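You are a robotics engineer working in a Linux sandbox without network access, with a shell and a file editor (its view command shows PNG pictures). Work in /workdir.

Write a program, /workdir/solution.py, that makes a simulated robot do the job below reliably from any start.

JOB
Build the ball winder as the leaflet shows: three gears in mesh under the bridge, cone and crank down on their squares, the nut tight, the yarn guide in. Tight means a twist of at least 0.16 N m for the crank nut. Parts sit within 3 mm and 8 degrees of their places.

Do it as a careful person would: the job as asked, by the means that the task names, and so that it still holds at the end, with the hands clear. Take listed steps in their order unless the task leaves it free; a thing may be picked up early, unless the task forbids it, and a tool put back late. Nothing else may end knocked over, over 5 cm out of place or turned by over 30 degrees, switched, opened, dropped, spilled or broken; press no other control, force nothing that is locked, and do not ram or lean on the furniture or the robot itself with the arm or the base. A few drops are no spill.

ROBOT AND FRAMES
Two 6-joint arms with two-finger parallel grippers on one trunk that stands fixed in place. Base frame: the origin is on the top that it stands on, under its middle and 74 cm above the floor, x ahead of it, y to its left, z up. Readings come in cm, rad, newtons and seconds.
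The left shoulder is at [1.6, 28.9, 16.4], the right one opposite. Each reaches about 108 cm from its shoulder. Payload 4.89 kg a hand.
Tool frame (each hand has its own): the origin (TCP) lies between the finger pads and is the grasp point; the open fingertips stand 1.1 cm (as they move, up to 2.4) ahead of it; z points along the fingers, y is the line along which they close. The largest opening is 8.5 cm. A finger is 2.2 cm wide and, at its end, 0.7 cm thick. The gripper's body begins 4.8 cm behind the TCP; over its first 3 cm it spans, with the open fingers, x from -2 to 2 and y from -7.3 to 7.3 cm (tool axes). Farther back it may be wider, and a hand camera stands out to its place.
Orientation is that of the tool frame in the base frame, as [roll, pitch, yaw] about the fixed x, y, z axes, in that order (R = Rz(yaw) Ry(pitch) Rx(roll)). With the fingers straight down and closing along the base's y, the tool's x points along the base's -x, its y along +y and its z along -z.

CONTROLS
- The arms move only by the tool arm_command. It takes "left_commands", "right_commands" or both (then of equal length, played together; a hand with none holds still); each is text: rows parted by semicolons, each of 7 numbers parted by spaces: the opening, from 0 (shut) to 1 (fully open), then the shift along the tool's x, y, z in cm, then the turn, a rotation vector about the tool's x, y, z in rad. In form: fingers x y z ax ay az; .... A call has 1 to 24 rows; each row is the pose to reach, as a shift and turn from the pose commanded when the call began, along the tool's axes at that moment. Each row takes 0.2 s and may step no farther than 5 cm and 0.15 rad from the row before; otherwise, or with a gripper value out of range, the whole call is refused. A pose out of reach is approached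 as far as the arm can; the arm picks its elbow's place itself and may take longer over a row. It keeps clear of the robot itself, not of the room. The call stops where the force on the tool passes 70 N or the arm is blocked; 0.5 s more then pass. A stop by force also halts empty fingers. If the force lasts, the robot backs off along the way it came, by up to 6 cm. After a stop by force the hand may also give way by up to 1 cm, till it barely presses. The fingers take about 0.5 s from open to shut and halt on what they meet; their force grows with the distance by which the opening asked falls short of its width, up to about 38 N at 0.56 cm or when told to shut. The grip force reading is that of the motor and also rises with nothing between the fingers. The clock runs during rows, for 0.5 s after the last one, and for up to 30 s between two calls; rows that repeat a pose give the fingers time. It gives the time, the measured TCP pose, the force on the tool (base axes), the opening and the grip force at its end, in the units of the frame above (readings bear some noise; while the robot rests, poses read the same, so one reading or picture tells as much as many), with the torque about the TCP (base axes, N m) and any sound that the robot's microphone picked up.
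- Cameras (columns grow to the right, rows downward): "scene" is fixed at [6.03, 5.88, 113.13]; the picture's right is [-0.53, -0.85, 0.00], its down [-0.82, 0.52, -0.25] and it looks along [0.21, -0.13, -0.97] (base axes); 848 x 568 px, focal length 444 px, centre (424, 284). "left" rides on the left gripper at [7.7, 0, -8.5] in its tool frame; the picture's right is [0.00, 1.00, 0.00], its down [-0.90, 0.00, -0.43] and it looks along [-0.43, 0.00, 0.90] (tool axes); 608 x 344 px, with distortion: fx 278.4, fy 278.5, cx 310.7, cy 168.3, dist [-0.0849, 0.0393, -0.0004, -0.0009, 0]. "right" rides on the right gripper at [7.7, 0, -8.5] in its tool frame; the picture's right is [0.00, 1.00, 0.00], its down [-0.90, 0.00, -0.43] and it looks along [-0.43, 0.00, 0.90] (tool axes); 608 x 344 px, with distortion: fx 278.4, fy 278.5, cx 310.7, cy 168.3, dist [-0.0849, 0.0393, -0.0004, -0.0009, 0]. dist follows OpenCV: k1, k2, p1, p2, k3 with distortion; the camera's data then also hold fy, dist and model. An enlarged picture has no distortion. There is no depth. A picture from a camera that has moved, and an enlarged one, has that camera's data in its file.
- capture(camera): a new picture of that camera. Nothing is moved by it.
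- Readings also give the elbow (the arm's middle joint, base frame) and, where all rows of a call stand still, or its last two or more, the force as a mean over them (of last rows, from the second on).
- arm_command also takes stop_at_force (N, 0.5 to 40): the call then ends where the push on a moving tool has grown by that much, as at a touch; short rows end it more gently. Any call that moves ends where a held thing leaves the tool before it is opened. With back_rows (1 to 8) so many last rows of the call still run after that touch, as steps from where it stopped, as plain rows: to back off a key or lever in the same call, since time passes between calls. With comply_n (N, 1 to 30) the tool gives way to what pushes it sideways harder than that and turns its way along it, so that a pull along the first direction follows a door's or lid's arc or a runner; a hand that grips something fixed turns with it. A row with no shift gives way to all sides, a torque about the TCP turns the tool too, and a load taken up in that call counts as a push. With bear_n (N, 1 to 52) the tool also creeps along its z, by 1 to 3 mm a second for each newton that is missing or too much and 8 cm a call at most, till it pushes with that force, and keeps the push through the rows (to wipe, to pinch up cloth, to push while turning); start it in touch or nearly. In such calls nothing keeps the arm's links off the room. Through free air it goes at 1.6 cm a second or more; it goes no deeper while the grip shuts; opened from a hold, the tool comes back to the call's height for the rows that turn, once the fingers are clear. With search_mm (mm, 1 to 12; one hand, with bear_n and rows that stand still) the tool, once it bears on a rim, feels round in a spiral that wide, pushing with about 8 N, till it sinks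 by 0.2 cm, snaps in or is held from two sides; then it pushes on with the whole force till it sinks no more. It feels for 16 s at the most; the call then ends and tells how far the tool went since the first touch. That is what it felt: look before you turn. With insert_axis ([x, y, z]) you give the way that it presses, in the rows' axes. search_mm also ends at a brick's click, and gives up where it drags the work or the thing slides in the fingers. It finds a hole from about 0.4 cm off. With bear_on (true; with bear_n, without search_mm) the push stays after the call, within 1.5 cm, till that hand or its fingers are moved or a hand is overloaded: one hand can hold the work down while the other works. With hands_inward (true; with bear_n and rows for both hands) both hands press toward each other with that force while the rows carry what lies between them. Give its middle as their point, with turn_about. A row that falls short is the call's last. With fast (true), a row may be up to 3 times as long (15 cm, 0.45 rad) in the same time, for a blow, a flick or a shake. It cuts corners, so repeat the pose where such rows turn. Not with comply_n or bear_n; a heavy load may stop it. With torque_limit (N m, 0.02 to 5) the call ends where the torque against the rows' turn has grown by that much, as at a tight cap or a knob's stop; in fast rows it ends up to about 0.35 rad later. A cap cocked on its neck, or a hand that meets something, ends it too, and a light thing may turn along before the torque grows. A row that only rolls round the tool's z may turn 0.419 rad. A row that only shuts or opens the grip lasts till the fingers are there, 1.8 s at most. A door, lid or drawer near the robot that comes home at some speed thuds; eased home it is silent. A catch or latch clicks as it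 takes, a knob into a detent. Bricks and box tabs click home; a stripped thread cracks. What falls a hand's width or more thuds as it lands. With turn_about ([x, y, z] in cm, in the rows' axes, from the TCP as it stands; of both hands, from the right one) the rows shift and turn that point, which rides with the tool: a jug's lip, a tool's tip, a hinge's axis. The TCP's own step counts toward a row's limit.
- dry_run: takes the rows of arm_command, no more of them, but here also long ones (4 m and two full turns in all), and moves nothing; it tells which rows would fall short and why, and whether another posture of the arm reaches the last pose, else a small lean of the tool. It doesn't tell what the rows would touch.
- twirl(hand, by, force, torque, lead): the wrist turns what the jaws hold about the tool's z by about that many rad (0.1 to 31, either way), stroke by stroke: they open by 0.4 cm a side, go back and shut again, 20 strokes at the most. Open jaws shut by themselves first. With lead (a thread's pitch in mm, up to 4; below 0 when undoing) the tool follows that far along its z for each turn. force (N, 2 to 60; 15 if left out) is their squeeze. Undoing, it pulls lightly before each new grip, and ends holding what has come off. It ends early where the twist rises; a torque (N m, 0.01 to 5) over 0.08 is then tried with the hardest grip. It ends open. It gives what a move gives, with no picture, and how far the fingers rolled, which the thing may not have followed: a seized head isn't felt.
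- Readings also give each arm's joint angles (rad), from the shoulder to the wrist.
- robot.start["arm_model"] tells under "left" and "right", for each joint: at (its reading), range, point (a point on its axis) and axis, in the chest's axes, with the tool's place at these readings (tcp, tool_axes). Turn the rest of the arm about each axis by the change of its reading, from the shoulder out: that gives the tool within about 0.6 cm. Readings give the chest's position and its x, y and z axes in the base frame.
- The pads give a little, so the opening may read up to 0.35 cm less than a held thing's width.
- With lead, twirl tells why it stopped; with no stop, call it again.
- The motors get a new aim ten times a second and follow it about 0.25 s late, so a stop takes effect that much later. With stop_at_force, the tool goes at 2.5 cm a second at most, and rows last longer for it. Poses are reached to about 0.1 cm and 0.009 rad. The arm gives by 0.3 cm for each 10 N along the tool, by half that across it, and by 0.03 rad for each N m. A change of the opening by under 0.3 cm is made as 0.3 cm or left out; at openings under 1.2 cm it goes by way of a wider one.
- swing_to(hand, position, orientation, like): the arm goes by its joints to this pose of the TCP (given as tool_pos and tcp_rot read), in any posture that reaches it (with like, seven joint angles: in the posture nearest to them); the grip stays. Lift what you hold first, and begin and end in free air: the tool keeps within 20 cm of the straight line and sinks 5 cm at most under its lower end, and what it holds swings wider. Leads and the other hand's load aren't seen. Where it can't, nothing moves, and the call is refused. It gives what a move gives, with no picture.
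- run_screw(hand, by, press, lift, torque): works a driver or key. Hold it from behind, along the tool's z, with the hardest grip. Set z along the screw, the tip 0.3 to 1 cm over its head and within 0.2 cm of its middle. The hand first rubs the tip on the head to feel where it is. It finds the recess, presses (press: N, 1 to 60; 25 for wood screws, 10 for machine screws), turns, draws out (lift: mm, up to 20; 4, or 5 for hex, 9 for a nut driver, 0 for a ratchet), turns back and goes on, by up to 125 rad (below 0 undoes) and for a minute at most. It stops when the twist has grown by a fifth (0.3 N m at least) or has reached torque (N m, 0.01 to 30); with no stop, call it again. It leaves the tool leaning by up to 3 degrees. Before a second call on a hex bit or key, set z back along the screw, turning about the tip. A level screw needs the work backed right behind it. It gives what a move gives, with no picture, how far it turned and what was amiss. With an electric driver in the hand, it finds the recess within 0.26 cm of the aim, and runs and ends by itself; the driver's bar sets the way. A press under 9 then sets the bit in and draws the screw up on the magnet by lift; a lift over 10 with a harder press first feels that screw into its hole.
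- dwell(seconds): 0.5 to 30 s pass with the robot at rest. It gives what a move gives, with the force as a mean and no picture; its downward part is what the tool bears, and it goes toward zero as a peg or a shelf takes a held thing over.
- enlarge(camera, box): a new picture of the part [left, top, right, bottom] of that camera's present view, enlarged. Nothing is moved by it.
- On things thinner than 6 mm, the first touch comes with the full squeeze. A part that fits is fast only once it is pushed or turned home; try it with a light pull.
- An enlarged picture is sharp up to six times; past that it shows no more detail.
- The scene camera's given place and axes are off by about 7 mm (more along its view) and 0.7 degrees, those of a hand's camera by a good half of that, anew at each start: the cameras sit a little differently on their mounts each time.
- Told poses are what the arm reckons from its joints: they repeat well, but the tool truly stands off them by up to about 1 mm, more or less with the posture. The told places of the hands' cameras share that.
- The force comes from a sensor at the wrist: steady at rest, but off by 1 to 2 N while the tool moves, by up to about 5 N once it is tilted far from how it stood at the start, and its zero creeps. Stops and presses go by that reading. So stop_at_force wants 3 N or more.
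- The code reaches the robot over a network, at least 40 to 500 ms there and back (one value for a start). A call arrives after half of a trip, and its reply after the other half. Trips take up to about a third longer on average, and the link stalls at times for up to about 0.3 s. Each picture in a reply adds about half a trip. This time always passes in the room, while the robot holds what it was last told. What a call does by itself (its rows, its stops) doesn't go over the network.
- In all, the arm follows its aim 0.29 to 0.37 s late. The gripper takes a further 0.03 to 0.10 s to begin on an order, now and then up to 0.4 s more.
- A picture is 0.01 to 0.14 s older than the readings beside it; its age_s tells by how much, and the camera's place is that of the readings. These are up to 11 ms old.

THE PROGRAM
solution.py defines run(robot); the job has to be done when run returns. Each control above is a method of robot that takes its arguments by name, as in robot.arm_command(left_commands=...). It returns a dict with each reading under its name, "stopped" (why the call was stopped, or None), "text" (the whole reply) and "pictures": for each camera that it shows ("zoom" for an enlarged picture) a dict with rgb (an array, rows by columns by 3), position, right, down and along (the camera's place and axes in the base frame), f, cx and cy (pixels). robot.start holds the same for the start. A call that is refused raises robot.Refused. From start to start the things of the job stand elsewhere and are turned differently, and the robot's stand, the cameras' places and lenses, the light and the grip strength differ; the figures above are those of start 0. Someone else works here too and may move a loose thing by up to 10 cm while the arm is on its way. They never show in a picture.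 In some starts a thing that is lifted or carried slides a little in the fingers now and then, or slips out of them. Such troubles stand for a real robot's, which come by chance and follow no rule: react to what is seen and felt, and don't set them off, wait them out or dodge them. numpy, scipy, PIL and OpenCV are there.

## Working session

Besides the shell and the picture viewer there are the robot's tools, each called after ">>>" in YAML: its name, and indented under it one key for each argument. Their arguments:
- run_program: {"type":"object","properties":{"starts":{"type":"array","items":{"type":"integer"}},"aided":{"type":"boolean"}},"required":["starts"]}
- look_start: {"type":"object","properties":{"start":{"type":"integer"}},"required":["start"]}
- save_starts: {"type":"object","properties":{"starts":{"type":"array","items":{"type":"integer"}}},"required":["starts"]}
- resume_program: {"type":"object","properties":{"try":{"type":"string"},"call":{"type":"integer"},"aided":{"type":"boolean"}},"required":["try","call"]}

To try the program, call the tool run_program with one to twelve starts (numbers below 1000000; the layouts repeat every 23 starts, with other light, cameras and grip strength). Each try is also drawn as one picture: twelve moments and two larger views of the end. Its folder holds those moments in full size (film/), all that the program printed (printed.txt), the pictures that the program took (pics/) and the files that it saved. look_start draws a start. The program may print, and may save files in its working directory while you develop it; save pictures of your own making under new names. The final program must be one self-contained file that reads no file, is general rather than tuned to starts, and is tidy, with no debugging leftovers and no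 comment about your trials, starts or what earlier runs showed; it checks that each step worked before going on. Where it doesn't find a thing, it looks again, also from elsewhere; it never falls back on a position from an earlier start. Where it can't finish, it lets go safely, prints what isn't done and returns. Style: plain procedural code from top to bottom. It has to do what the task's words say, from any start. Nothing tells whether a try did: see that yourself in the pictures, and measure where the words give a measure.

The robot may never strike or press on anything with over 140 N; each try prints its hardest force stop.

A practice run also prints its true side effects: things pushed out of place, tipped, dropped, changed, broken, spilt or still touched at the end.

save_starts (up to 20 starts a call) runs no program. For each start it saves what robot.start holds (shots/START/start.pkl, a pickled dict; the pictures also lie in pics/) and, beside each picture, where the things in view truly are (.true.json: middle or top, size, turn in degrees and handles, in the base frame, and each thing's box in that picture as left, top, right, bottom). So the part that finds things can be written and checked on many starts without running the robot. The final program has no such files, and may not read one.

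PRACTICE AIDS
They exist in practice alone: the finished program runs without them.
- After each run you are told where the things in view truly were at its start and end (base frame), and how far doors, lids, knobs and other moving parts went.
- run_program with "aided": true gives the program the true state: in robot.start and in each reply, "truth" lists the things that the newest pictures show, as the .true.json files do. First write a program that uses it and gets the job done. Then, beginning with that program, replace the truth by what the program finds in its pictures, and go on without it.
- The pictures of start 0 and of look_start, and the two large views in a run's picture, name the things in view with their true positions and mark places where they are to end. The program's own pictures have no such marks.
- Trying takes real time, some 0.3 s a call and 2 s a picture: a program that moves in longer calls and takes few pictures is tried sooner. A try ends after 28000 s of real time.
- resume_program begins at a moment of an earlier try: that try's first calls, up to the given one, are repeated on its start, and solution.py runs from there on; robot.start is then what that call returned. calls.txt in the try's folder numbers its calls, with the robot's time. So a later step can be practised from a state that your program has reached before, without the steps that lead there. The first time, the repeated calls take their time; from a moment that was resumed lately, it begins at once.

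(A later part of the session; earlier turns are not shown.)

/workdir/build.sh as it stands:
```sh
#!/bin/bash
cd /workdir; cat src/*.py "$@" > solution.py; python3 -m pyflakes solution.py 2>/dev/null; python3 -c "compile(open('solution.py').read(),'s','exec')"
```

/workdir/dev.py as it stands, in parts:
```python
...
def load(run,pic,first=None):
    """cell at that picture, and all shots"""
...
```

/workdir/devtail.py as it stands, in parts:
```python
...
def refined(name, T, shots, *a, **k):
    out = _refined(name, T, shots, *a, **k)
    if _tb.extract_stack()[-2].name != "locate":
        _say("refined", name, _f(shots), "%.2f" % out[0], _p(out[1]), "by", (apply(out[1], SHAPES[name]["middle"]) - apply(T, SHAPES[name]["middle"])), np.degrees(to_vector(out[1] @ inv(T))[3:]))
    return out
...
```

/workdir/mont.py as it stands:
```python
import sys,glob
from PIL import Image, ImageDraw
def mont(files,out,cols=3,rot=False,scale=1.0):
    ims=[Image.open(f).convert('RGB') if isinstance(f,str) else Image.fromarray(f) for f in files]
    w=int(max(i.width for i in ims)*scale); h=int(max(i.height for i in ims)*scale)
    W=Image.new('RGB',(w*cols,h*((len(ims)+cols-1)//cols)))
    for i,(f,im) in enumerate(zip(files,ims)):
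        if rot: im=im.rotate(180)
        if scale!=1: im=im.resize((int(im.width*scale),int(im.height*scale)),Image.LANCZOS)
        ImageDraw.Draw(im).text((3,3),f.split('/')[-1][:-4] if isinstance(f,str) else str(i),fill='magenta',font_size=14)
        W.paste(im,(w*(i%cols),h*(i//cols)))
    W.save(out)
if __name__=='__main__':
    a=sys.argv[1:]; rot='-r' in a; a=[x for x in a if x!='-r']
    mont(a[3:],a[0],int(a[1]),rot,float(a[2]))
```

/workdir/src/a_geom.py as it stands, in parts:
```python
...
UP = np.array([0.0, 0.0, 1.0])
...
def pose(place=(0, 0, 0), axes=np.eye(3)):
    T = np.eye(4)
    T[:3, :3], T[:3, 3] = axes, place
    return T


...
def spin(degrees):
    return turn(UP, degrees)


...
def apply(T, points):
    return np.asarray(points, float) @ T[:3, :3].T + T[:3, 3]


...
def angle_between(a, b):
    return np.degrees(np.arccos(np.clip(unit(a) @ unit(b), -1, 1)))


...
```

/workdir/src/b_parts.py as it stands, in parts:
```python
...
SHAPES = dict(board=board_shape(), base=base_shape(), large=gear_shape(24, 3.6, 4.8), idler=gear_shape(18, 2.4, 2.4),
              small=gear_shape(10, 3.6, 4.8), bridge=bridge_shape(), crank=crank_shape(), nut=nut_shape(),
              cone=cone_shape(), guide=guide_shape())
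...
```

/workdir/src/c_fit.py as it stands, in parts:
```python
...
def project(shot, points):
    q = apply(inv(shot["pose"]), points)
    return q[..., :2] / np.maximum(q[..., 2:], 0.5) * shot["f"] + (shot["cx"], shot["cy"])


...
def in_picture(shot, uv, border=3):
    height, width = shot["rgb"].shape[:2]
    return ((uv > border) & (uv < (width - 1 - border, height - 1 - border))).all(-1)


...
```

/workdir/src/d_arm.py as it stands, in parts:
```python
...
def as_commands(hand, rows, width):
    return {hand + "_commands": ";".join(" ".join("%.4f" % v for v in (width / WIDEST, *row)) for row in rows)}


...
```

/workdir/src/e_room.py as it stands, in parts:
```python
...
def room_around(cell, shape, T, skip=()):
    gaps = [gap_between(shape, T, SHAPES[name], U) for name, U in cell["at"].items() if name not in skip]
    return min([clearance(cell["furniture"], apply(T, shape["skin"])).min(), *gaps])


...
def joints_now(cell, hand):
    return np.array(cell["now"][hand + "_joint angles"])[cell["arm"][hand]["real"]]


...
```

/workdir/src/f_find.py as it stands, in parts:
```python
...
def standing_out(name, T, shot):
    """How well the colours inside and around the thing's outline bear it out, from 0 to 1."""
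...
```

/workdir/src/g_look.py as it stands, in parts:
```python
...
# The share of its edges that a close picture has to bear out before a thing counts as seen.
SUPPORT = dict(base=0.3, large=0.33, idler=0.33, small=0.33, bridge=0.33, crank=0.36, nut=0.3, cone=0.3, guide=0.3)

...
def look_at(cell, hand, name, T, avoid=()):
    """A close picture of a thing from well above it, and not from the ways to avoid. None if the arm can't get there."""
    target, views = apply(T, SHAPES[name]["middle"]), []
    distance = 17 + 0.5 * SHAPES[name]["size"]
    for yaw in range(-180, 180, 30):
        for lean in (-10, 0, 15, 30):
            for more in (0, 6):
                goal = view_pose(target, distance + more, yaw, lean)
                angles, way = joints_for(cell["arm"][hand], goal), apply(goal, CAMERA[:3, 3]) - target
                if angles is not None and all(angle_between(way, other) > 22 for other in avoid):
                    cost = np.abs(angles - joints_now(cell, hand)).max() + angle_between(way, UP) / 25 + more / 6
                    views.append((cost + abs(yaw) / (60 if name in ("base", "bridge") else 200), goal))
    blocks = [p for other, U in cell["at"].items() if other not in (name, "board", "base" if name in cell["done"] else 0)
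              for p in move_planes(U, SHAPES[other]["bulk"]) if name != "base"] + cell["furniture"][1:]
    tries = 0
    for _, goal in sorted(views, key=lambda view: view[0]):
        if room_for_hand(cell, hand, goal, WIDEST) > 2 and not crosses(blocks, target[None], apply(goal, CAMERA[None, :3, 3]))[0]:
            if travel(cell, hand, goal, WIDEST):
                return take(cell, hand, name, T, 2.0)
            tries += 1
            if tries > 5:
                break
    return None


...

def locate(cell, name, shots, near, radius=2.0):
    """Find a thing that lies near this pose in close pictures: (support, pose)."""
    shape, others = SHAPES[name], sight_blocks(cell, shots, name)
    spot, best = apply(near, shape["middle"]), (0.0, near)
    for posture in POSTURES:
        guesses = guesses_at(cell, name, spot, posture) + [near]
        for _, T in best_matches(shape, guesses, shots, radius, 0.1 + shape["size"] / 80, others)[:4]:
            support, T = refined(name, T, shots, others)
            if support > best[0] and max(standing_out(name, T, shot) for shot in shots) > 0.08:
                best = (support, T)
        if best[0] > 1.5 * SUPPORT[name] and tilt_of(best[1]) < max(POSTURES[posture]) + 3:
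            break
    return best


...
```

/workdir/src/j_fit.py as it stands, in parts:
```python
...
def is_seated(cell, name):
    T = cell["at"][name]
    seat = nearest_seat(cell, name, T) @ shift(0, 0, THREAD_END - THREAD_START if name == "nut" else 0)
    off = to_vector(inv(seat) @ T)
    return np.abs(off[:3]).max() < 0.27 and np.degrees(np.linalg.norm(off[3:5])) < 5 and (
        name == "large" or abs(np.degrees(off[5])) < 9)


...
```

```bash
cd /workdir && cat runs/021_start8/notes.txt | cut -c1-230
```

```text
> twist_on_nut  right #247 t=0
< twist_on_nut  -> 0.38  
> sits_right  right nut #257 t=496
  = follow_base  [pic0] -> True (27.63 -3.04 -0.03 h0.6 t0.0) sup 0.91 
  refined nut [pic1] 0.55 (27.53 3.17 7.33 h22.8 t0.2) by [-0.06 -0.01  0.05] [ 0.01 -0.2  -3.3 ]
  = is_seated  nut -> True off [-0.04  0.01 -0.69 -0.07 -0.19  0.  ] 
< sits_right  -> True  
> do_step  cone #261 t=499
  > look_for  cone #261 t=499
    = locate  cone [pic2] (42.23 -22.97 0.90 h0.0 t0.0) -> [0.78 (42.22 -23.02 1.07 h-2.8 t0.1)]  
  < look_for  -> [pic2]  
  = is_seated  cone -> False off [ 15.27 -14.83  -4.9    0.08  -0.1   -0.  ] 
  > close_in  cone [pic2] #265 t=504
    refined cone [pic2 pic3] 0.64 (42.22 -23.00 1.02 h-2.7 t0.2) by [-0.01  0.03 -0.06] [-0.11 -0.07  0.05]
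  < close_in  -> plan[right direct=True cost=0.1 w=5.5/7.8 G=(-0.00 -0.00 6.80 h15.0 t0.0)]  
  > pick_up  cone plan[right direct=True cost=0.1 w=5.5/7.8 G=(-0.00 -0.00 6.80 h15.0 t0.0)] #269 t=508
    #271 t=512 arm_command {'stop_at_force': 8} [42.16, -23.05, 7.82] F [-0.3, -0.6, 0.8] M [0.06, -0.06, -0.01] w 5.52 |  []
  < pick_up  -> True  
  > fit_part  cone plan[right direct=True cost=0.1 w=5.5/7.8 G=(-0.00 -0.00 6.80 h15.0 t0.0)] #273 t=515
    = follow_base  [pic4] -> True (27.58 -3.00 -0.02 h0.7 t0.0) sup 0.70 
    refined cone [pic5] 0.68 (27.68 -7.51 8.30 h30.0 t0.2) by [-0.    0.01  0.01] [-0.08  0.   -0.43]
    > push_home  right cone (27.63 -7.44 5.98 h30.0 t0.0) #279 t=521
      #280 t=523 arm_command {'comply_n': 2, 'stop_at_force': 5} [27.7, -7.39, 14.01] F [0.1, -0.1, 1.2] M [0.04, -0.05, 0.01] w 3.77 | row 7 (right hand): the force on the tool changed by as much as was asked;  []
      #281 t=524 arm_command {'bear_n': 6, 'comply_n': 2, 'insert_axis': [0.002, 0.0016, 1.0]} [27.67, -7.39, 13.92] F [0.2, 0.7, 3.8] M [0.08, -0.01, -0.01] w 3.77 |  []
      #282 t=526 arm_command {'bear_n': 6, 'comply_n': 2, 'insert_axis': [0.0026, 0.0002, 1.0]} [27.7, -7.35, 13.86] F [-0.8, -0.8, 6.0] M [-0.01, -0.02, 0.0] w 3.77 |  []
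      #283 t=527 arm_command {'bear_n': 6, 'comply_n': 2, 'insert_axis': [0.0, 0.0004, 1.0]} [27.72, -7.38, 13.76] F [-0.6, -0.6, 3.9] M [0.03, -0.02, 0.01] w 3.77 |  []
      #284 t=529 arm_command {'bear_n': 6, 'comply_n': 2, 'insert_axis': [0.0, 0.0006, 1.0]} [27.68, -7.44, 13.49] F [0.0, -0.3, 0.6] M [0.05, -0.02, 0.01] w 3.77 |  []
      #285 t=531 arm_command {'comply_n': 2, 'stop_at_force': 14} [27.71, -7.38, 12.8] F [-1.6, -1.0, 8.7] M [-0.03, -0.03, -0.01] w 3.77 |  []
    < push_home  -> True  
  < fit_part  -> True  
  > sits_right  right cone #287 t=535
    = follow_base  [pic6] -> True (27.61 -3.04 -0.02 h0.7 t0.0) sup 0.87 
    refined cone [pic7] 0.68 (27.62 -7.48 6.05 h-1.0 t0.2) by [-0.1  -0.11  0.03] [ 0.18 -0.31  0.69]
    = is_seated  cone -> True off [-0.05 -0.    0.07  0.07 -0.16  0.  ] 
  < sits_right  -> True  
< do_step  -> True  
> do_step  guide #291 t=537
  > look_for  guide #291 t=537
    = locate  guide [pic8] (33.80 -33.99 1.30 h90.2 t0.0) -> [0.00 (33.80 -33.99 1.30 h90.2 t0.0)]  (3s)
    REFUSED dry_run 1.0024 is not a number from 0 to 1
    REFUSED dry_run 1.0024 is not a number from 0 to 1
    REFUSED dry_run 1.0024 is not a number from 0 to 1
    REFUSED dry_run 1.0024 is not a number from 0 to 1
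    REFUSED dry_run 1.0024 is not a number from 0 to 1
    REFUSED dry_run 1.0024 is not a number from 0 to 1
    REFUSED dry_run 1.0024 is not a number from 0 to 1
    REFUSED dry_run 1.0024 is not a number from 0 to 1
    = sightings  guide [pic9 pic10] -> [[0.03 (33.75 -34.15 1.30 h90.0 t0.0)] [0.01 (13.60 -60.30 0.40 h60.0 t0.0)] [0.01 (19.30 20.30 0.40 h90.0 t0.0)] [0.01 (8.40 -0.10 0.40 h90.0 t0.0)]]  
    = locate  guide [pic11] (33.75 -34.15 1.30 h90.0 t0.0) -> [0.00 (33.75 -34.15 1.30 h90.0 t0.0)]  (3s)
    = locate  guide [pic12] (13.60 -60.30 0.40 h60.0 t0.0) -> [0.00 (13.60 -60.30 0.40 h60.0 t0.0)]  (3s)
    REFUSED dry_run 1.0024 is not a number from 0 to 1
    REFUSED dry_run 1.0024 is not a number from 0 to 1
    REFUSED dry_run 1.0024 is not a number from 0 to 1
    REFUSED dry_run 1.0024 is not a number from 0 to 1
    REFUSED dry_run 1.0024 is not a number from 0 to 1
    REFUSED dry_run 1.0024 is not a number from 0 to 1
    REFUSED dry_run 1.0024 is not a number from 0 to 1
    REFUSED dry_run 1.0024 is not a number from 0 to 1
    REFUSED dry_run 1.0024 is not a number from 0 to 1
    REFUSED dry_run 1.0024 is not a number from 0 to 1
    REFUSED dry_run 1.0024 is not a number from 0 to 1
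    REFUSED dry_run 1.0024 is not a number from 0 to 1
    REFUSED dry_run 1.0024 is not a number from 0 to 1
    REFUSED dry_run 1.0024 is not a number from 0 to 1
    REFUSED dry_run 1.0024 is not a number from 0 to 1
    REFUSED dry_run 1.0024 is not a number from 0 to 1
    REFUSED dry_run 1.0024 is not a number from 0 to 1
    REFUSED dry_run 1.0024 is not a number from 0 to 1
    REFUSED dry_run 1.0024 is not a number from 0 to 1
    REFUSED dry_run 1.0024 is not a number from 0 to 1
    REFUSED dry_run 1.0024 is not a number from 0 to 1
    REFUSED dry_run 1.0024 is not a number from 0 to 1
    REFUSED dry_run 1.0024 is not a number from 0 to 1
    REFUSED dry_run 1.0024 is not a number from 0 to 1
    = locate  guide [pic13] (19.30 20.30 0.40 h90.0 t0.0) -> [0.11 (19.41 26.05 1.64 h85.8 t94.7)]  (3s)
    REFUSED dry_run 1.0024 is not a number from 0 to 1
    REFUSED dry_run 1.0024 is not a number from 0 to 1
    REFUSED dry_run 1.0024 is not a number from 0 to 1
    REFUSED dry_run 1.0024 is not a number from 0 to 1
    REFUSED dry_run 1.0024 is not a number from 0 to 1
    REFUSED dry_run 1.0024 is not a number from 0 to 1
    REFUSED dry_run 1.0024 is not a number from 0 to 1
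    REFUSED dry_run 1.0024 is not a number from 0 to 1
    = sightings  guide [pic14 pic15] -> [[0.05 (51.60 -6.15 1.30 h105.0 t0.0)] [0.01 (33.75 -34.00 1.30 h90.0 t0.0)] [0.01 (13.60 -64.30 0.40 h45.0 t0.0)] [0.00 (36.45 -43.30 0.40 h0.0 t0.0)]]  
    = locate  guide [pic16] (51.60 -6.15 1.30 h105.0 t0.0) -> [0.48 (52.65 -0.02 4.57 h21.4 t91.0)]  (3s)
  < look_for  -> [pic16]  (21s)
  = is_seated  guide -> False off [-25.08 -13.94   2.05 -89.5  -16.32 -16.66] 
  > close_in  guide [pic16] #370 t=603
  < close_in  -> None  
  > look_for  guide #370 t=603
    = locate  guide [pic17] (52.65 -0.02 4.57 h21.4 t91.0) -> [0.37 (52.83 -4.82 10.65 h21.8 t28.7)]  
    = locate  guide [pic17 pic18] (52.65 -0.02 4.57 h21.4 t91.0) -> [0.25 (52.22 0.54 6.04 h167.8 t59.9)]  (5s)
    REFUSED dry_run 1.0024 is not a number from 0 to 1
    REFUSED dry_run 1.0024 is not a number from 0 to 1
    REFUSED dry_run 1.0024 is not a number from 0 to 1
    REFUSED dry_run 1.0024 is not a number from 0 to 1
    REFUSED dry_run 1.0024 is not a number from 0 to 1
    REFUSED dry_run 1.0024 is not a number from 0 to 1
    REFUSED dry_run 1.0024 is not a number from 0 to 1
    REFUSED dry_run 1.0024 is not a number from 0 to 1
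    = sightings  guide [pic19 pic20] -> [[0.04 (33.75 -34.15 1.30 h90.0 t0.0)] [0.04 (8.65 -0.10 0.40 h90.0 t0.0)] [0.01 (19.30 23.70 0.40 h90.0 t0.0)] [0.01 (13.60 -60.30 0.40 h60.0 t0.0)]]  
    = locate  guide [pic21] (33.75 -34.15 1.30 h90.0 t0.0) -> [0.00 (33.75 -34.15 1.30 h90.0 t0.0)]  
    REFUSED dry_run 1.0024 is not a number from 0 to 1
    REFUSED dry_run 1.0024 is not a number from 0 to 1
    REFUSED dry_run 1.0024 is not a number from 0 to 1
    REFUSED dry_run 1.0024 is not a number from 0 to 1
    REFUSED dry_run 1.0024 is not a number from 0 to 1
    REFUSED dry_run 1.0024 is not a number from 0 to 1
    REFUSED dry_run 1.0024 is not a number from 0 to 1
    REFUSED dry_run 1.0024 is not a number from 0 to 1
    REFUSED dry_run 1.0024 is not a number from 0 to 1
    REFUSED dry_run 1.0024 is not a number from 0 to 1
    REFUSED dry_run 1.0024 is not a number from 0 to 1
    REFUSED dry_run 1.0024 is not a number from 0 to 1
    REFUSED dry_run 1.0024 is not a number from 0 to 1
    REFUSED dry_run 1.0024 is not a number from 0 to 1
    REFUSED dry_run 1.0024 is not a number from 0 to 1
    REFUSED dry_run 1.0024 is not a number from 0 to 1
    REFUSED dry_run 1.0024 is not a number from 0 to 1
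    REFUSED dry_run 1.0024 is not a number from 0 to 1
    REFUSED dry_run 1.0024 is not a number from 0 to 1
    REFUSED dry_run 1.0024 is not a number from 0 to 1
    REFUSED dry_run 1.0024 is not a number from 0 to 1
    REFUSED dry_run 1.0024 is not a number from 0 to 1
    REFUSED dry_run 1.0024 is not a number from 0 to 1
    REFUSED dry_run 1.0024 is not a number from 0 to 1
    = locate  guide [pic22] (19.30 23.70 0.40 h90.0 t0.0) -> [0.24 (19.15 24.88 0.95 h90.6 t29.4)]  (3s)
    REFUSED dry_run 1.0024 is not a number from 0 to 1
    REFUSED dry_run 1.0024 is not a number from 0 to 1
    REFUSED dry_run 1.0024 is not a number from 0 to 1
    REFUSED dry_run 1.0024 is not a number from 0 to 1
    REFUSED dry_run 1.0024 is not a number from 0 to 1
    REFUSED dry_run 1.0024 is not a number from 0 to 1
    REFUSED dry_run 1.0024 is not a number from 0 to 1
    REFUSED dry_run 1.0024 is not a number from 0 to 1
    REFUSED dry_run 1.0024 is not a number from 0 to 1
    REFUSED dry_run 1.0024 is not a number from 0 to 1
    REFUSED dry_run 1.0024 is not a number from 0 to 1
    REFUSED dry_run 1.0024 is not a number from 0 to 1
    REFUSED dry_run 1.0024 is not a number from 0 to 1
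    REFUSED dry_run 1.0024 is not a number from 0 to 1
    REFUSED dry_run 1.0024 is not a number from 0 to 1
    REFUSED dry_run 1.0024 is not a number from 0 to 1
    REFUSED dry_run 1.0024 is not a number from 0 to 1
    REFUSED dry_run 1.0024 is not a number from 0 to 1
    REFUSED dry_run 1.0024 is not a number from 0 to 1
    REFUSED dry_run 1.0024 is not a number from 0 to 1
    REFUSED dry_run 1.0024 is not a number from 0 to 1
    REFUSED dry_run 1.0024 is not a number from 0 to 1
    REFUSED dry_run 1.0024 is not a number from 0 to 1
    REFUSED dry_run 1.0024 is not a number from 0 to 1
    dry: right hand would fall short: row 18 (row 18: the arm would meet the other arm; short by 3.3 cm and 0.017 rad; no clear posture reaches the last pose f
    dry: right hand would fall short: row 18, 19 (row 18: the arm would meet the other arm; short by 3.0 cm and 0.017 rad; no clear posture reaches the last po
    dry: right hand would fall short: row 19 (row 19: the arm would meet the other arm; short by 3.2 cm and 0.0 rad; no clear posture reaches the last pose fro
    dry: right hand would fall short: row 21 (row 21: the arm would meet the other arm; short by 3.2 cm and 0.0 rad; no clear posture reaches the last pose fro
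    dry: right hand would fall short: row 18 (row 18: the arm would meet the other arm; short by 1.9 cm and 0.017 rad; no clear posture reaches the last pose f
    dry: right hand would fall short: row 18, 19 (row 18: the arm would meet the other arm; short by 1.8 cm and 0.017 rad; no clear posture reaches the last po
    dry: right hand would fall short: row 19 (row 19: the arm would meet the other arm; short by 4.2 cm and 0.0 rad; no clear posture reaches the last pose fro
    dry: right hand would fall short: row 20, 21 (row 20: the arm would meet the other arm; short by 1.2 cm and 0.0 rad; no clear posture reaches the last pose
    dry: right hand would fall short: row 18 (row 18: the arm would meet the other arm; short by 2.7 cm and 0.035 rad; no clear posture reaches the last pose f
    dry: right hand would fall short: row 18, 19 (row 18: the arm would meet the other arm; short by 2.7 cm and 0.035 rad; no clear posture reaches the last po
    dry: right hand would fall short: row 18, 19 (row 18: the arm would meet the other arm; short by 0.7 cm and 0.0 rad; no clear posture reaches the last pose
    dry: right hand would fall short: row 20, 21 (row 20: the arm would meet the other arm; short by 2.8 cm and 0.0 rad; no clear posture reaches the last pose
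    dry: right hand would fall short: row 18 (row 18: the arm would meet the other arm; short by 1.6 cm and 0.035 rad; no clear posture reaches the last pose f
    dry: right hand would fall short: row 18, 19 (row 18: the arm would meet the other arm; short by 1.6 cm and 0.035 rad; no clear posture reaches the last po
    dry: right hand would fall short: row 19 (row 19: the arm would meet the other arm; short by 4.1 cm and 0.0 rad; no clear posture reaches the last pose fro
    dry: right hand would fall short: row 20, 21 (row 20: the arm would meet the other arm; short by 1.3 cm and 0.0 rad; no clear posture reaches the last pose
    = locate  guide [pic22 pic23] (19.30 23.70 0.40 h90.0 t0.0) -> [0.16 (18.84 29.01 9.44 h100.6 t37.0)]  (6s)
    REFUSED dry_run 1.0024 is not a number from 0 to 1
    REFUSED dry_run 1.0024 is not a number from 0 to 1
    REFUSED dry_run 1.0024 is not a number from 0 to 1
    REFUSED dry_run 1.0024 is not a number from 0 to 1
    REFUSED dry_run 1.0024 is not a number from 0 to 1
    REFUSED dry_run 1.0024 is not a number from 0 to 1
    REFUSED dry_run 1.0024 is not a number from 0 to 1
    REFUSED dry_run 1.0024 is not a number from 0 to 1
    = sightings  guide [pic24 pic25] -> [[0.01 (33.75 -34.00 1.30 h90.0 t0.0)] [0.01 (13.60 -64.30 0.40 h45.0 t0.0)] [0.00 (30.20 -43.80 0.40 h30.0 t0.0)] [0.00 (52.30 -28.10 0.40 h165.0 t0.0)]]  
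    = locate  guide [pic26] (33.75 -34.00 1.30 h90.0 t0.0) -> [0.00 (33.75 -34.00 1.30 h90.0 t0.0)]  (3s)
    = locate  guide [pic27] (13.60 -64.30 0.40 h45.0 t0.0) -> [0.00 (13.60 -64.30 0.40 h45.0 t0.0)]  (3s)
    = locate  guide [pic28] (30.20 -43.80 0.40 h30.0 t0.0) -> [0.43 (35.21 -44.64 3.93 h-171.7 t90.3)]  (3s)
  < look_for  -> [pic28]  (39s)
  = is_seated  guide -> False off [-7.1  30.46  1.41 -5.98 89.71 -6.62] 
  > close_in  guide [pic28] #504 t=710
    refined guide [pic28 pic29] 0.27 (35.27 -44.65 3.90 h171.6 t88.8) by [ 0.06 -0.    0.11] [ 0.56  1.49 -0.05]
    = locate  guide [pic28 pic29] (35.21 -44.64 3.93 h-171.7 t90.3) -> [0.29 (35.61 -44.67 1.48 h9.5 t90.3)]  (6s)
  < close_in  -> None  (7s)
  > look_for  guide #508 t=717
    = locate  guide [pic30] (35.21 -44.64 3.93 h-171.7 t90.3) -> [0.00 (35.21 -44.64 3.93 h-171.7 t90.3)]  (3s)
    REFUSED dry_run 1.0024 is not a number from 0 to 1
    REFUSED dry_run 1.0024 is not a number from 0 to 1
    REFUSED dry_run 1.0024 is not a number from 0 to 1
    REFUSED dry_run 1.0024 is not a number from 0 to 1
    REFUSED dry_run 1.0024 is not a number from 0 to 1
    REFUSED dry_run 1.0024 is not a number from 0 to 1
    REFUSED dry_run 1.0024 is not a number from 0 to 1
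    REFUSED dry_run 1.0024 is not a number from 0 to 1
    = sightings  guide [pic31 pic32] -> [[0.04 (33.75 -34.15 1.30 h90.0 t0.0)] [0.04 (26.25 -26.95 1.30 h0.0 t0.0)] [0.01 (13.60 -60.30 0.40 h60.0 t0.0)] [0.01 (19.30 24.10 0.40 h90.0 t0.0)]]  
    = locate  guide [pic33] (33.75 -34.15 1.30 h90.0 t0.0) -> [0.00 (33.75 -34.15 1.30 h90.0 t0.0)]  (4s)
    = locate  guide [pic34] (26.25 -26.95 1.30 h0.0 t0.0) -> [0.41 (25.52 -27.10 12.40 h180.0 t1.8)]  (4s)
  < look_for  -> [pic34]  (13s)
  = is_seated  guide -> False off [  2.38  12.81   9.88   1.11 177.52  -1.25] 
  > close_in  guide [pic34] #538 t=751
    refined guide [pic34 pic35] 0.22 (25.52 -27.10 11.43 h-179.9 t1.8) by [ 0.01  0.02 -0.97] [ 0.2  -0.07  0.11]
    = locate  guide [pic34 pic35] (25.52 -27.10 12.40 h180.0 t1.8) -> [0.20 (25.67 -27.11 11.26 h179.6 t3.0)]  (8s)
  < close_in  -> None  (10s)
  > look_for  guide #542 t=760
    = locate  guide [pic36] (25.52 -27.10 12.40 h180.0 t1.8) -> [0.22 (26.30 -27.43 -4.06 h0.4 t17.9)]  (4s)
    = locate  guide [pic36 pic37] (25.52 -27.10 12.40 h180.0 t1.8) -> [0.19 (26.50 -27.38 -0.24 h-2.3 t34.3)]  (9s)
    REFUSED dry_run 1.0024 is not a number from 0 to 1
    REFUSED dry_run 1.0024 is not a number from 0 to 1
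    REFUSED dry_run 1.0024 is not a number from 0 to 1
    REFUSED dry_run 1.0024 is not a number from 0 to 1
    REFUSED dry_run 1.0024 is not a number from 0 to 1
    REFUSED dry_run 1.0024 is not a number from 0 to 1
    REFUSED dry_run 1.0024 is not a number from 0 to 1
    REFUSED dry_run 1.0024 is not a number from 0 to 1
    = sightings  guide [pic38 pic39] -> [[0.05 (33.75 -34.15 1.30 h90.0 t0.0)] [0.01 (8.50 -0.10 0.40 h75.0 t0.0)] [0.01 (13.60 -60.30 0.40 h60.0 t0.0)] [0.00 (19.30 23.70 0.40 h90.0 t0.0)]]  
    = locate  guide [pic40] (33.75 -34.15 1.30 h90.0 t0.0) -> [0.29 (34.41 -32.47 0.94 h86.9 t15.6)]  (4s)
    = locate  guide [pic40 pic41] (33.75 -34.15 1.30 h90.0 t0.0) -> [0.55 (33.71 -34.01 1.20 h90.4 t0.2)]  
  < look_for  -> [pic40 pic41]  (19s)
  = is_seated  guide -> False off [  5.72 -19.82  -1.31   0.19   0.09  89.28] 
  > close_in  guide [pic40 pic41] #574 t=807
    refined guide [pic40 pic41 pic42] 0.51 (33.76 -34.02 1.20 h90.1 t0.1) by [ 0.03 -0.   -0.01] [-0.06 -0.3  -0.31]
  < close_in  -> plan[right direct=True cost=1.3 w=3.0/5.2 G=(0.00 -0.00 8.65 h180.0 t0.0)]  
  > pick_up  guide plan[right direct=True cost=1.3 w=3.0/5.2 G=(0.00 -0.00 8.65 h180.0 t0.0)] #578 t=812
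    #580 t=817 arm_command {'stop_at_force': 8} [33.76, -34.02, 9.82] F [0.0, -0.4, 0.7] M [0.06, 0.01, 0.01] w 3.05 |  []
  < pick_up  -> True  
  > fit_part  guide plan[right direct=True cost=1.3 w=3.0/5.2 G=(0.00 -0.00 8.65 h180.0 t0.0)] #582 t=820
    = follow_base  [pic43] -> True (27.60 -3.03 -0.03 h0.7 t0.0) sup 0.75 
    refined guide [pic44] 0.73 (27.79 -14.29 5.31 h-178.6 t0.7) by [-0.05 -0.04  0.14] [-0.02 -0.65  0.78]
    > push_home  right guide (27.75 -14.26 2.51 h-179.3 t0.0) #588 t=827
      #589 t=830 arm_command {'comply_n': 2, 'stop_at_force': 18} [27.83, -14.21, 11.04] F [-1.1, -0.8, 7.5] M [-0.07, 0.14, -0.01] w 1.2 |  []
    < push_home  -> True  
  < fit_part  -> True  
  > sits_right  right guide #591 t=834
    = follow_base  [pic45] -> True (27.54 -3.02 -0.03 h0.7 t0.0) sup 0.86 
    refined guide [pic46] 0.71 (27.73 -14.24 2.52 h-179.3 t0.5) by [-0.07  0.   -0.01] [-0.06 -0.4  -0.22]
    = is_seated  guide -> True off [-0.04 -0.01  0.01  0.    0.53 -0.07] 
  < sits_right  -> True  
< do_step  -> True  (109s)
REFUSED dry_run 1.0024 is not a number from 0 to 1
REFUSED dry_run 1.0024 is not a number from 0 to 1
REFUSED dry_run 1.0024 is not a number from 0 to 1
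REFUSED dry_run 1.0024 is not a number from 0 to 1
```

```bash
cd /workdir && sed -i 's/" ".join("%.4f" % v for v in (width \/ WIDEST, \*row))/" ".join("%.4f" % v for v in (min(1, width \/ WIDEST), *row))/' src/d_arm.py && cat > nt.sh <<'EOF'
#!/bin/bash
# nt.sh RUN [width]: notes without noise
grep -v "^ *dry:\|REFUSED dry\|'stop_at_force': 8}.*|  \[\]" runs/$1/notes.txt | cut -c1-${2:-200}
EOF
chmod +x nt.sh; cat > t11.py <<'EOF'
from dev import *
cell,S,L,PP=load('runs/021_start8',41)
T=pose((33.76,-34.02,1.2))@spin(90.1)
ims=[]
for i in (8,11,40,41,42):
    ims.append(S[i]['rgb'][::-1,::-1][:,104:504].copy()); print(i,round(refined('guide',T,[S[i]],())[0],2),round(standing_out('guide',T,S[i]),3), angle_between(S[i]['pose'][:3,3]-T[:3,3],UP).round())
for i in (16,28,34): ims.append(S[i]['rgb'][::-1,::-1][:,104:504].copy())
mont(ims,'v/a.png',4,False,0.7)
EOF
python3 t11.py
```

```text
8 0.62 0.003 1.0
11 0.57 0.002 1.0
40 0.55 0.002 0.0
41 0.56 0.309 21.0
42 0.54 0.383 18.0
```

View /workdir/v/a.png

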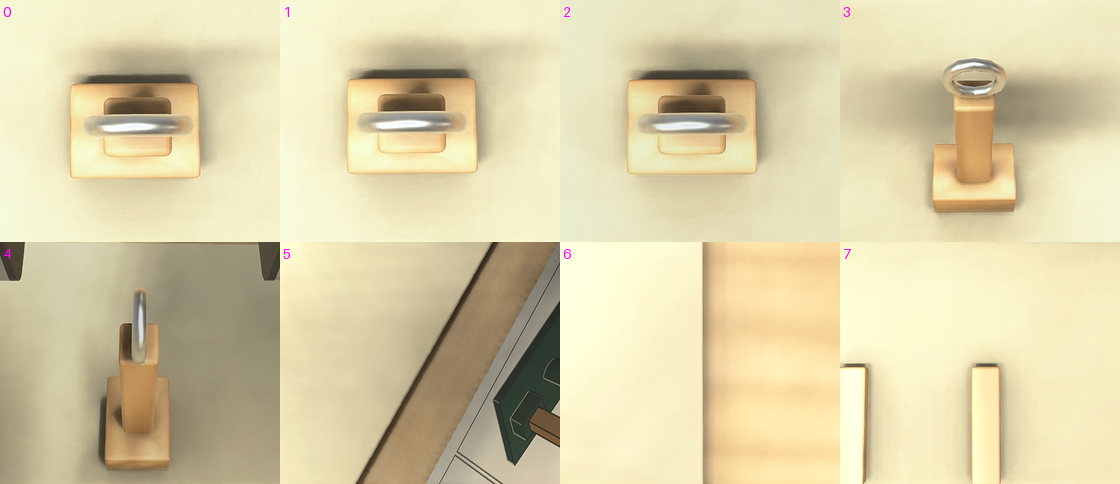

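```bash
cd /workdir && python3 - <<'EOF'
p='src/g_look.py'; s=open(p).read()
s=s.replace('''                    cost = np.abs(angles - joints_now(cell, hand)).max() + angle_between(way, UP) / 25 + more / 6
''','''                    slant = abs(angle_between(way, T[:3, 2]) - 30) if name == "guide" else angle_between(way, UP)
                    cost = np.abs(angles - joints_now(cell, hand)).max() + slant / 20 + more / 6
''')
s=s.replace('''            if support > best[0] and max(standing_out(name, T, shot) for shot in shots) > 0.08:
''','''            if support > best[0] and likely(cell, name, T, shots):
''')
s=s.replace('''def locate(''','''def likely(cell, name, T, shots):
    """Whether the thing could really be there: in full view, of the right colour, and resting on something."""
    skin = apply(T, SHAPES[name]["skin"])
    return (any(in_picture(shot, project(shot, skin)).mean() > 0.85 and standing_out(name, T, shot) > 0.08 for shot in shots)
            and skin[:, 2].min() > -0.5 and room_around(cell, SHAPES[name], T, [name]) < 0.6)


def locate(''')
open(p,'w').write(s)
EOF
sed -i 's/guide=0.3)/guide=0.33)/' src/g_look.py; ./build.sh devtail.py
```

```text
(no output)
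```

>>> run_program:
  starts: [1,18,5,11,16,20]
  aided: true

```text
start 1: the program ran to its end; ended at 475 s after 808 calls; force stops 0; side effects: none; picture: runs/022_start1/film.png
truly, at the start (base frame, cm): large gear middle [23.3, 23.1, 3.3], turned -158.0 degrees; idler gear middle [34.2, 34.5, 2.1], turned -52.0 degrees; small gear middle [40.3, 3.4, 3.3], turned -161.0 degrees; gear bridge middle [34.2, -3.0, 2.2], turned -90.0 degrees; winding cone middle [33.6, -21.2, 4.9], turned -78.0 degrees; winder crank middle [11.8, -7.8, 2.2], turned 62.0 degrees; yarn guide middle [28.7, -34.0, 6.5], turned -90.0 degrees; crank nut middle [23.7, -32.0, 1.9], turned 77.0 degrees; ball winder leaflet middle [58.5, -3.0, 13.3], turned -90.0 degrees; winder project board middle [30.7, -3.0, 1.4], turned -90.0 degrees
truly, at the end (base frame, cm): large gear middle [22.7, 3.2, 4.7], turned 180.0 degrees; idler gear middle [22.7, -3.1, 3.5], turned -120.0 degrees; small gear middle [22.7, -7.4, 4.7], turned 162.0 degrees; gear bridge middle [22.7, -1.1, 5.4], turned -90.0 degrees; winding cone middle [33.6, -21.2, 4.9], turned -78.0 degrees; winder crank middle [20.3, 3.2, 8.0], turned 180.0 degrees; yarn guide middle [28.7, -34.0, 6.5], turned -90.0 degrees; crank nut middle [23.7, -32.0, 1.9], turned 77.0 degrees; ball winder leaflet middle [58.5, -3.0, 13.3], turned -90.0 degrees
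Not done: nut
cpu 121 s, pictures 46

start 18: the program ran to its end; ended at 696 s after 425 calls; force stops 0; side effects: none; picture: runs/022_start18/film.png
truly, at the start (base frame, cm): large gear middle [28.3, 38.9, 3.3], turned -74.0 degrees; idler gear middle [43.0, 29.7, 2.1], turned -81.0 degrees; small gear middle [47.5, -2.6, 3.3], turned 27.0 degrees; gear bridge middle [39.2, 2.0, 2.2], turned -90.0 degrees; winding cone middle [42.5, -17.1, 4.9], turned -153.0 degrees; winder crank middle [28.1, -39.6, 3.1], turned 87.0 degrees; yarn guide middle [33.7, -29.0, 6.5], turned -90.0 degrees; crank nut middle [29.4, -27.2, 1.9], turned -104.0 degrees; ball winder leaflet middle [63.5, 2.0, 13.3], turned -90.0 degrees; winder project board middle [35.7, 2.0, 1.4], turned -90.0 degrees
truly, at the end (base frame, cm): large gear middle [27.7, 8.2, 4.7], turned -90.0 degrees; idler gear middle [27.7, 1.9, 3.5], turned -139.0 degrees; small gear middle [27.7, -2.4, 4.7], turned 52.0 degrees; gear bridge middle [27.7, 3.8, 5.4], turned -90.0 degrees; winding cone middle [42.5, -17.1, 4.9], turned -153.0 degrees; winder crank middle [25.3, 8.2, 8.0], turned 180.0 degrees; yarn guide middle [33.7, -29.0, 6.5], turned -90.0 degrees; crank nut middle [27.7, 8.2, 8.1], turned -56.0 degrees
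Not done: cone
cpu 57 s, pictures 79

start 5: the program ran to its end; ended at 550 s after 962 calls; force stops 0; side effects: none; picture: runs/022_start5/film.png
truly, at the start (base frame, cm): large gear middle [20.1, 37.1, 3.3], turned 142.0 degrees; idler gear middle [32.3, 38.7, 2.1], turned -126.0 degrees; small gear middle [33.6, 17.4, 3.3], turned -118.0 degrees; gear bridge middle [34.2, 2.0, 2.2], turned -90.0 degrees; winding cone middle [37.8, -15.8, 4.9], turned -95.0 degrees; winder crank middle [10.7, -24.3, 2.2], turned 32.0 degrees; yarn guide middle [28.7, -29.0, 6.5], turned -90.0 degrees; crank nut middle [24.9, -28.7, 1.9], turned -117.0 degrees; ball winder leaflet middle [58.1, 0.6, 13.3], turned -89.0 degrees; winder project board middle [30.7, 2.0, 1.4], turned -90.0 degrees; winder base middle [22.7, 2.0, 4.7], turned -90.0 degrees
truly, at the end (base frame, cm): large gear middle [22.7, 8.2, 4.7], turned 90.0 degrees; idler gear middle [22.7, 1.9, 3.5], turned 160.0 degrees; small gear middle [22.7, -2.4, 4.7], turned -162.0 degrees; gear bridge middle [22.7, 3.8, 5.4], turned -90.0 degrees; winding cone middle [39.9, -25.2, 4.9], turned -100.0 degrees; winder crank middle [20.3, 8.2, 8.0], turned -180.0 degrees; yarn guide middle [28.7, -29.0, 6.5], turned -90.0 degrees; crank nut middle [24.9, -28.7, 1.9], turned -117.0 degrees
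Not done: nut
cpu 144 s, pictures 49

start 11: the program ran to its end; ended at 430 s after 541 calls; force stops 0; side effects: none; picture: runs/022_start11/film.png
truly, at the start (base frame, cm): large gear middle [17.2, 18.6, 3.0], turned 1.0 degrees; idler gear middle [36.4, 28.4, 2.1], turned -61.0 degrees; small gear middle [44.3, 14.1, 3.3], turned -21.0 degrees; gear bridge middle [39.2, -3.0, 2.2], turned -90.0 degrees; winding cone middle [45.3, -24.1, 4.9], turned -173.0 degrees; yarn guide middle [33.7, -34.0, 6.5], turned -90.0 degrees; crank nut middle [13.1, -1.2, 1.0], turned 77.0 degrees; ball winder leaflet middle [63.5, -3.0, 13.3], turned -90.0 degrees; winder project board middle [35.7, -3.0, 1.4], turned -90.0 degrees
truly, at the end (base frame, cm): large gear middle [27.7, 3.2, 4.7], turned 0.0 degrees; idler gear middle [27.7, -3.2, 3.5], turned -99.0 degrees; small gear middle [27.7, -7.4, 4.7], turned -55.0 degrees; gear bridge middle [27.7, -1.2, 5.4], turned -90.0 degrees; winding cone middle [45.3, -24.1, 4.9], turned -173.0 degrees; winder crank middle [16.5, -37.5, 2.2], turned -70.0 degrees; yarn guide middle [33.7, -34.0, 6.5], turned -90.0 degrees; crank nut middle [13.1, -1.2, 1.0], turned 77.0 degrees
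Not done: crank
cpu 106 s, pictures 58

start 16: the program ran to its end; ended at 239 s after 188 calls; force stops 0; side effects: none; picture: runs/022_start16/film.png
truly, at the start (base frame, cm): large gear middle [17.8, 22.6, 3.0], turned -175.0 degrees; idler gear middle [38.6, 39.9, 2.1], turned -176.0 degrees; small gear middle [49.0, 2.0, 3.3], turned 119.0 degrees; gear bridge middle [39.2, 2.0, 2.2], turned -90.0 degrees; winding cone middle [43.3, -18.1, 4.9], turned 139.0 degrees; winder crank middle [15.6, -8.8, 2.2], turned -27.0 degrees; yarn guide middle [33.7, -29.0, 6.5], turned -90.0 degrees; crank nut middle [24.4, -14.1, 1.9], turned -70.0 degrees; ball winder leaflet middle [63.5, 2.0, 13.3], turned -90.0 degrees; winder project board middle [35.7, 2.0, 1.4], turned -90.0 degrees; winder base middle [27.7, 2.0, 4.7], turned -90.0 degrees
truly, at the end (base frame, cm): large gear middle [36.6, 19.7, 3.3], turned 180.0 degrees; idler gear middle [38.6, 39.9, 2.1], turned -176.0 degrees; small gear middle [49.0, 2.0, 3.3], turned 119.0 degrees; gear bridge middle [39.2, 2.0, 2.2], turned -90.0 degrees; winding cone middle [43.3, -18.1, 4.9], turned 139.0 degrees; winder crank middle [15.6, -8.8, 2.2], turned -27.0 degrees; yarn guide middle [33.7, -29.0, 6.5], turned -90.0 degrees; crank nut middle [24.4, -14.1, 1.9], turned -70.0 degrees
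Not done: large
cpu 42 s, pictures 40

start 20: the program ran to its end; ended at 417 s after 336 calls; force stops 0; side effects: none; picture: runs/022_start20/film.png
truly, at the start (base frame, cm): large gear middle [22.5, 39.7, 3.3], turned -90.0 degrees; idler gear middle [38.4, 31.6, 2.1], turned -65.0 degrees; small gear middle [42.1, 12.0, 3.3], turned 170.0 degrees; gear bridge middle [34.2, 2.0, 2.2], turned -90.0 degrees; winding cone middle [29.8, -16.9, 4.9], turned 99.0 degrees; winder crank middle [12.9, 0.5, 2.7], turned 103.0 degrees; yarn guide middle [28.7, -29.0, 6.5], turned -90.0 degrees; ball winder leaflet middle [58.5, 2.0, 13.3], turned -90.0 degrees; winder project board middle [30.7, 2.0, 1.4], turned -90.0 degrees; winder base middle [22.7, 2.0, 4.7], turned -90.0 degrees
truly, at the end (base frame, cm): large gear middle [22.7, 8.2, 4.7], turned 180.0 degrees; idler gear middle [22.7, 1.8, 3.5], turned -99.0 degrees; small gear middle [22.7, -2.4, 4.7], turned 125.0 degrees; gear bridge middle [34.2, 2.0, 2.2], turned -90.0 degrees; winding cone middle [29.8, -16.9, 4.9], turned 99.0 degrees; winder crank middle [12.9, 0.5, 2.7], turned 103.0 degrees; yarn guide middle [28.7, -29.0, 6.5], turned -90.0 degrees
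Not done: bridge
cpu 78 s, pictures 57
```

```bash
cd /workdir && cat > last.sh <<'EOF'
#!/bin/bash
# last.sh RUN STEP N [width]: notes of one step
awk -v s="do_step  $2" 'index($0,"> "s){p=1} p{print} p&&/^< do_step/{exit}' runs/$1/notes.txt | grep -v "^ *dry:\|REFUSED dry\|'stop_at_force': 8}.*|  \[\]\|< look_for  -> \[\|> look_for\|> close_in\|< pick_up  -> True\|> pick_up\|> fit_part\|> push_home\|> sits_right\|is_seated.*False off \[ *-\?[0-9][0-9]" | sed "s/arm_command //; s/'//g; s/: the force on the tool changed by as much as was asked;//; s/  */ /g" | head -$3 | cut -c1-${4:-170}
awk -v s="do_step  $2" 'index($0,"> "s){p=1} p{print} p&&/^< do_step/{exit}' runs/$1/notes.txt | grep "dry:" | sed 's/.*dry: \([a-z]*\) hand.*(row [0-9]*: \([^;]*\);.*/\1 \2/' | sort | uniq -c
EOF
chmod +x last.sh; echo == 16; ./last.sh 022_start16 large 24; echo == 20; ./last.sh 022_start20 bridge 16; echo == 18;  ./last.sh 022_start18 cone 14
```

```text
== 16
> do_step large #46 t=49
 = locate large [pic10] (18.00 22.15 0.90 h5.0 t0.0) -> [0.70 (18.13 22.61 0.70 h4.8 t8.9)] 
 = is_seated large -> False off [-9.44 27. -1.7 -2.3 -8.52 4.62] 
 refined large [pic10 pic11] 0.44 (18.22 22.69 0.82 h4.5 t9.0) by [0.07 0.03 0.12] [ 1.13 -0.3 -0.15]
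 = locate large [pic10 pic11] (18.13 22.61 0.70 h4.8 t8.9) -> [0.44 (18.22 22.69 0.82 h4.5 t9.0)] (5s)
 < close_in -> plan[left direct=True cost=3.6 w=4.0/6.2 G=(0.18 -0.11 3.93 h-30.0 t10.0)] (6s)
 = follow_base [pic12] -> True (27.67 1.92 -0.00 h-179.8 t0.0) sup 0.41 
 refined large [pic13] 0.21 (27.84 -4.39 9.24 h75.5 t0.9) by [ 0.14 -0.05 -0.35] [ 0.55 -0.95 75.27]
 refined large [pic13] 0.26 (27.90 -4.42 8.69 h76.1 t4.0) by [ 0.06 -0.02 -0.24] [ 4.78 -4.23 75.63]
 refined large [pic13] 0.28 (27.86 -4.39 8.55 h0.4 t6.5) by [-0.02 0.09 0.17] [-1.14 -1.49 0.23]
 refined large [pic13] 0.29 (27.95 -4.39 9.09 h75.6 t3.3) by [ 0.09 0. -0.09] [-2.94 1.15 75.27]
 < fit_part -> False 
 > put_down large plan[left direct=True cost=3.6 w=4.0/6.2 G=(0.18 -0.11 3.93 h-30.0 t10.0)] #63 t=84
 refined large [pic14] 0.20 (27.84 -4.39 9.25 h75.4 t0.9) by [ 0.14 -0.05 -0.34] [ 0.57 -0.95 75.23]
 refined large [pic14] 0.24 (27.92 -4.43 8.72 h61.1 t3.1) by [ 0.05 -0.02 -0.2 ] [ 3.08 -4.16 60.74]
 refined large [pic14] 0.28 (27.86 -4.39 8.56 h0.4 t6.4) by [-0.03 0.1 0.18] [-1.2 -1.52 0.22]
 refined large [pic14] 0.29 (27.96 -4.40 9.07 h75.6 t3.5) by [ 0.08 -0. -0.11] [-3.18 1.05 75.28]
 #67 t=92 {stop_at_force: 5} [36.79, 19.64, 5.0] F [0.6, 0.5, 0.8] M [-0.08, 0.06, 0.02] w 2.16 | row 10 (left hand) []
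 < put_down -> None 
 = locate large [pic15] (36.60 19.74 1.07 h0.1 t0.1) -> [0.87 (36.56 19.75 1.04 h0.6 t1.1)] 
 = is_seated large -> False off [ 8.96 24.01 -1.36 -0.52 0.93 0.38] 
 refined large [pic15 pic16] 0.52 (36.60 19.81 1.05 h0.4 t0.5) by [0.02 0.04 0.02] [ 0.35 -0.42 -0.16]
 < close_in -> plan[left direct=True cost=0.5 w=4.0/6.2 G=(-0.00 0.00 3.82 h-15.0 t0.0)] 
 = follow_base [pic17] -> True (27.76 1.91 -0.02 h-179.9 t0.0) sup 0.34 
== 20
> do_step bridge #288 t=337
 = sightings bridge [pic47 pic48 pic49 pic50] -> [[0.10 (48.23 -22.86 1.70 h-4.0 t0.0)] [0.07 (13.20 13.20 1.70 h180.0 t0.0)] [0.04 (15.83 -2.57 0.80 h180.0 t0.0)] [0.01 
 = locate bridge [pic51] (48.23 -22.86 1.70 h-4.0 t0.0) -> [0.56 (48.26 -20.69 2.59 h-2.5 t4.8)] (5s)
 < close_in -> None 
 = locate bridge [pic52] (48.26 -20.69 2.59 h-2.5 t4.8) -> [0.62 (47.98 -18.75 3.24 h-3.2 t7.5)] (5s)
 < close_in -> None 
 = locate bridge [pic53] (47.98 -18.75 3.24 h-3.2 t7.5) -> [0.58 (47.76 -19.09 3.75 h-3.5 t10.1)] (5s)
 < close_in -> None 
 = locate bridge [pic54] (47.76 -19.09 3.75 h-3.5 t10.1) -> [0.66 (48.16 -17.37 3.86 h-2.3 t20.6)] (5s)
 < close_in -> None 
 = locate bridge [pic55] (48.16 -17.37 3.86 h-2.3 t20.6) -> [0.69 (48.09 -15.69 4.06 h-2.5 t28.9)] (5s)
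 < close_in -> None 
 = locate bridge [pic56] (48.09 -15.69 4.06 h-2.5 t28.9) -> [0.68 (48.02 -15.27 4.27 h-2.8 t29.6)] (5s)
 < close_in -> None 
< do_step -> False (35s)
== 18
> do_step cone #317 t=576
 = locate cone [pic56] (27.03 18.46 0.90 h0.0 t0.0) -> [0.13 (27.87 15.22 4.55 h177.7 t101.0)] 
 = sightings cone [pic57 pic58 pic59 pic60] -> [[0.07 (23.54 -14.57 0.90 h0.0 t0.0)] [0.03 (26.57 17.89 0.90 h0.0 t0.0)] [0.01 (1.43 20.51 0.00 h0.0 t0.0)] [0.00 (29.71 -
 = locate cone [pic61] (23.54 -14.57 0.90 h0.0 t0.0) -> [0.16 (23.73 -15.12 1.22 h9.6 t10.2)] 
 = locate cone [pic62] (26.57 17.89 0.90 h0.0 t0.0) -> [0.11 (27.74 15.46 5.04 h-167.1 t91.8)] 
 = locate cone [pic63] (1.43 20.51 0.00 h0.0 t0.0) -> [0.05 (4.27 20.07 3.77 h-1.4 t89.3)] 
 = sightings cone [pic64 pic65 pic66 pic67] -> [[0.05 (32.23 -35.09 0.90 h0.0 t0.0)] [0.04 (35.49 -13.03 0.90 h0.0 t0.0)] [0.01 (26.69 18.29 0.90 h0.0 t0.0)] [0.00 (30.80
 = locate cone [pic68] (32.23 -35.09 0.90 h0.0 t0.0) -> [0.13 (32.26 -35.31 2.04 h-16.0 t13.2)] 
 = locate cone [pic69] (35.49 -13.03 0.90 h0.0 t0.0) -> [0.14 (35.20 -9.57 2.36 h-6.5 t21.2)] 
 = locate cone [pic70] (26.69 18.29 0.90 h0.0 t0.0) -> [0.13 (27.84 15.12 4.32 h-177.1 t100.9)] 
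 = sightings cone [pic71 pic72 pic73 pic74] -> [[0.02 (34.57 -12.69 0.90 h0.0 t0.0)] [0.02 (27.60 18.91 0.90 h0.0 t0.0)] [0.01 (37.77 -31.66 0.90 h0.0 t0.0)] [0.01 (28.11
 = locate cone [pic75] (34.57 -12.69 0.90 h0.0 t0.0) -> [0.16 (35.09 -9.73 1.60 h3.2 t14.0)] 
 = locate cone [pic76] (27.60 18.91 0.90 h0.0 t0.0) -> [0.27 (27.98 15.29 3.67 h-179.5 t99.2)] 
 = locate cone [pic76 pic77] (27.60 18.91 0.90 h0.0 t0.0) -> [0.20 (27.47 15.31 3.82 h-177.8 t99.3)] 
```

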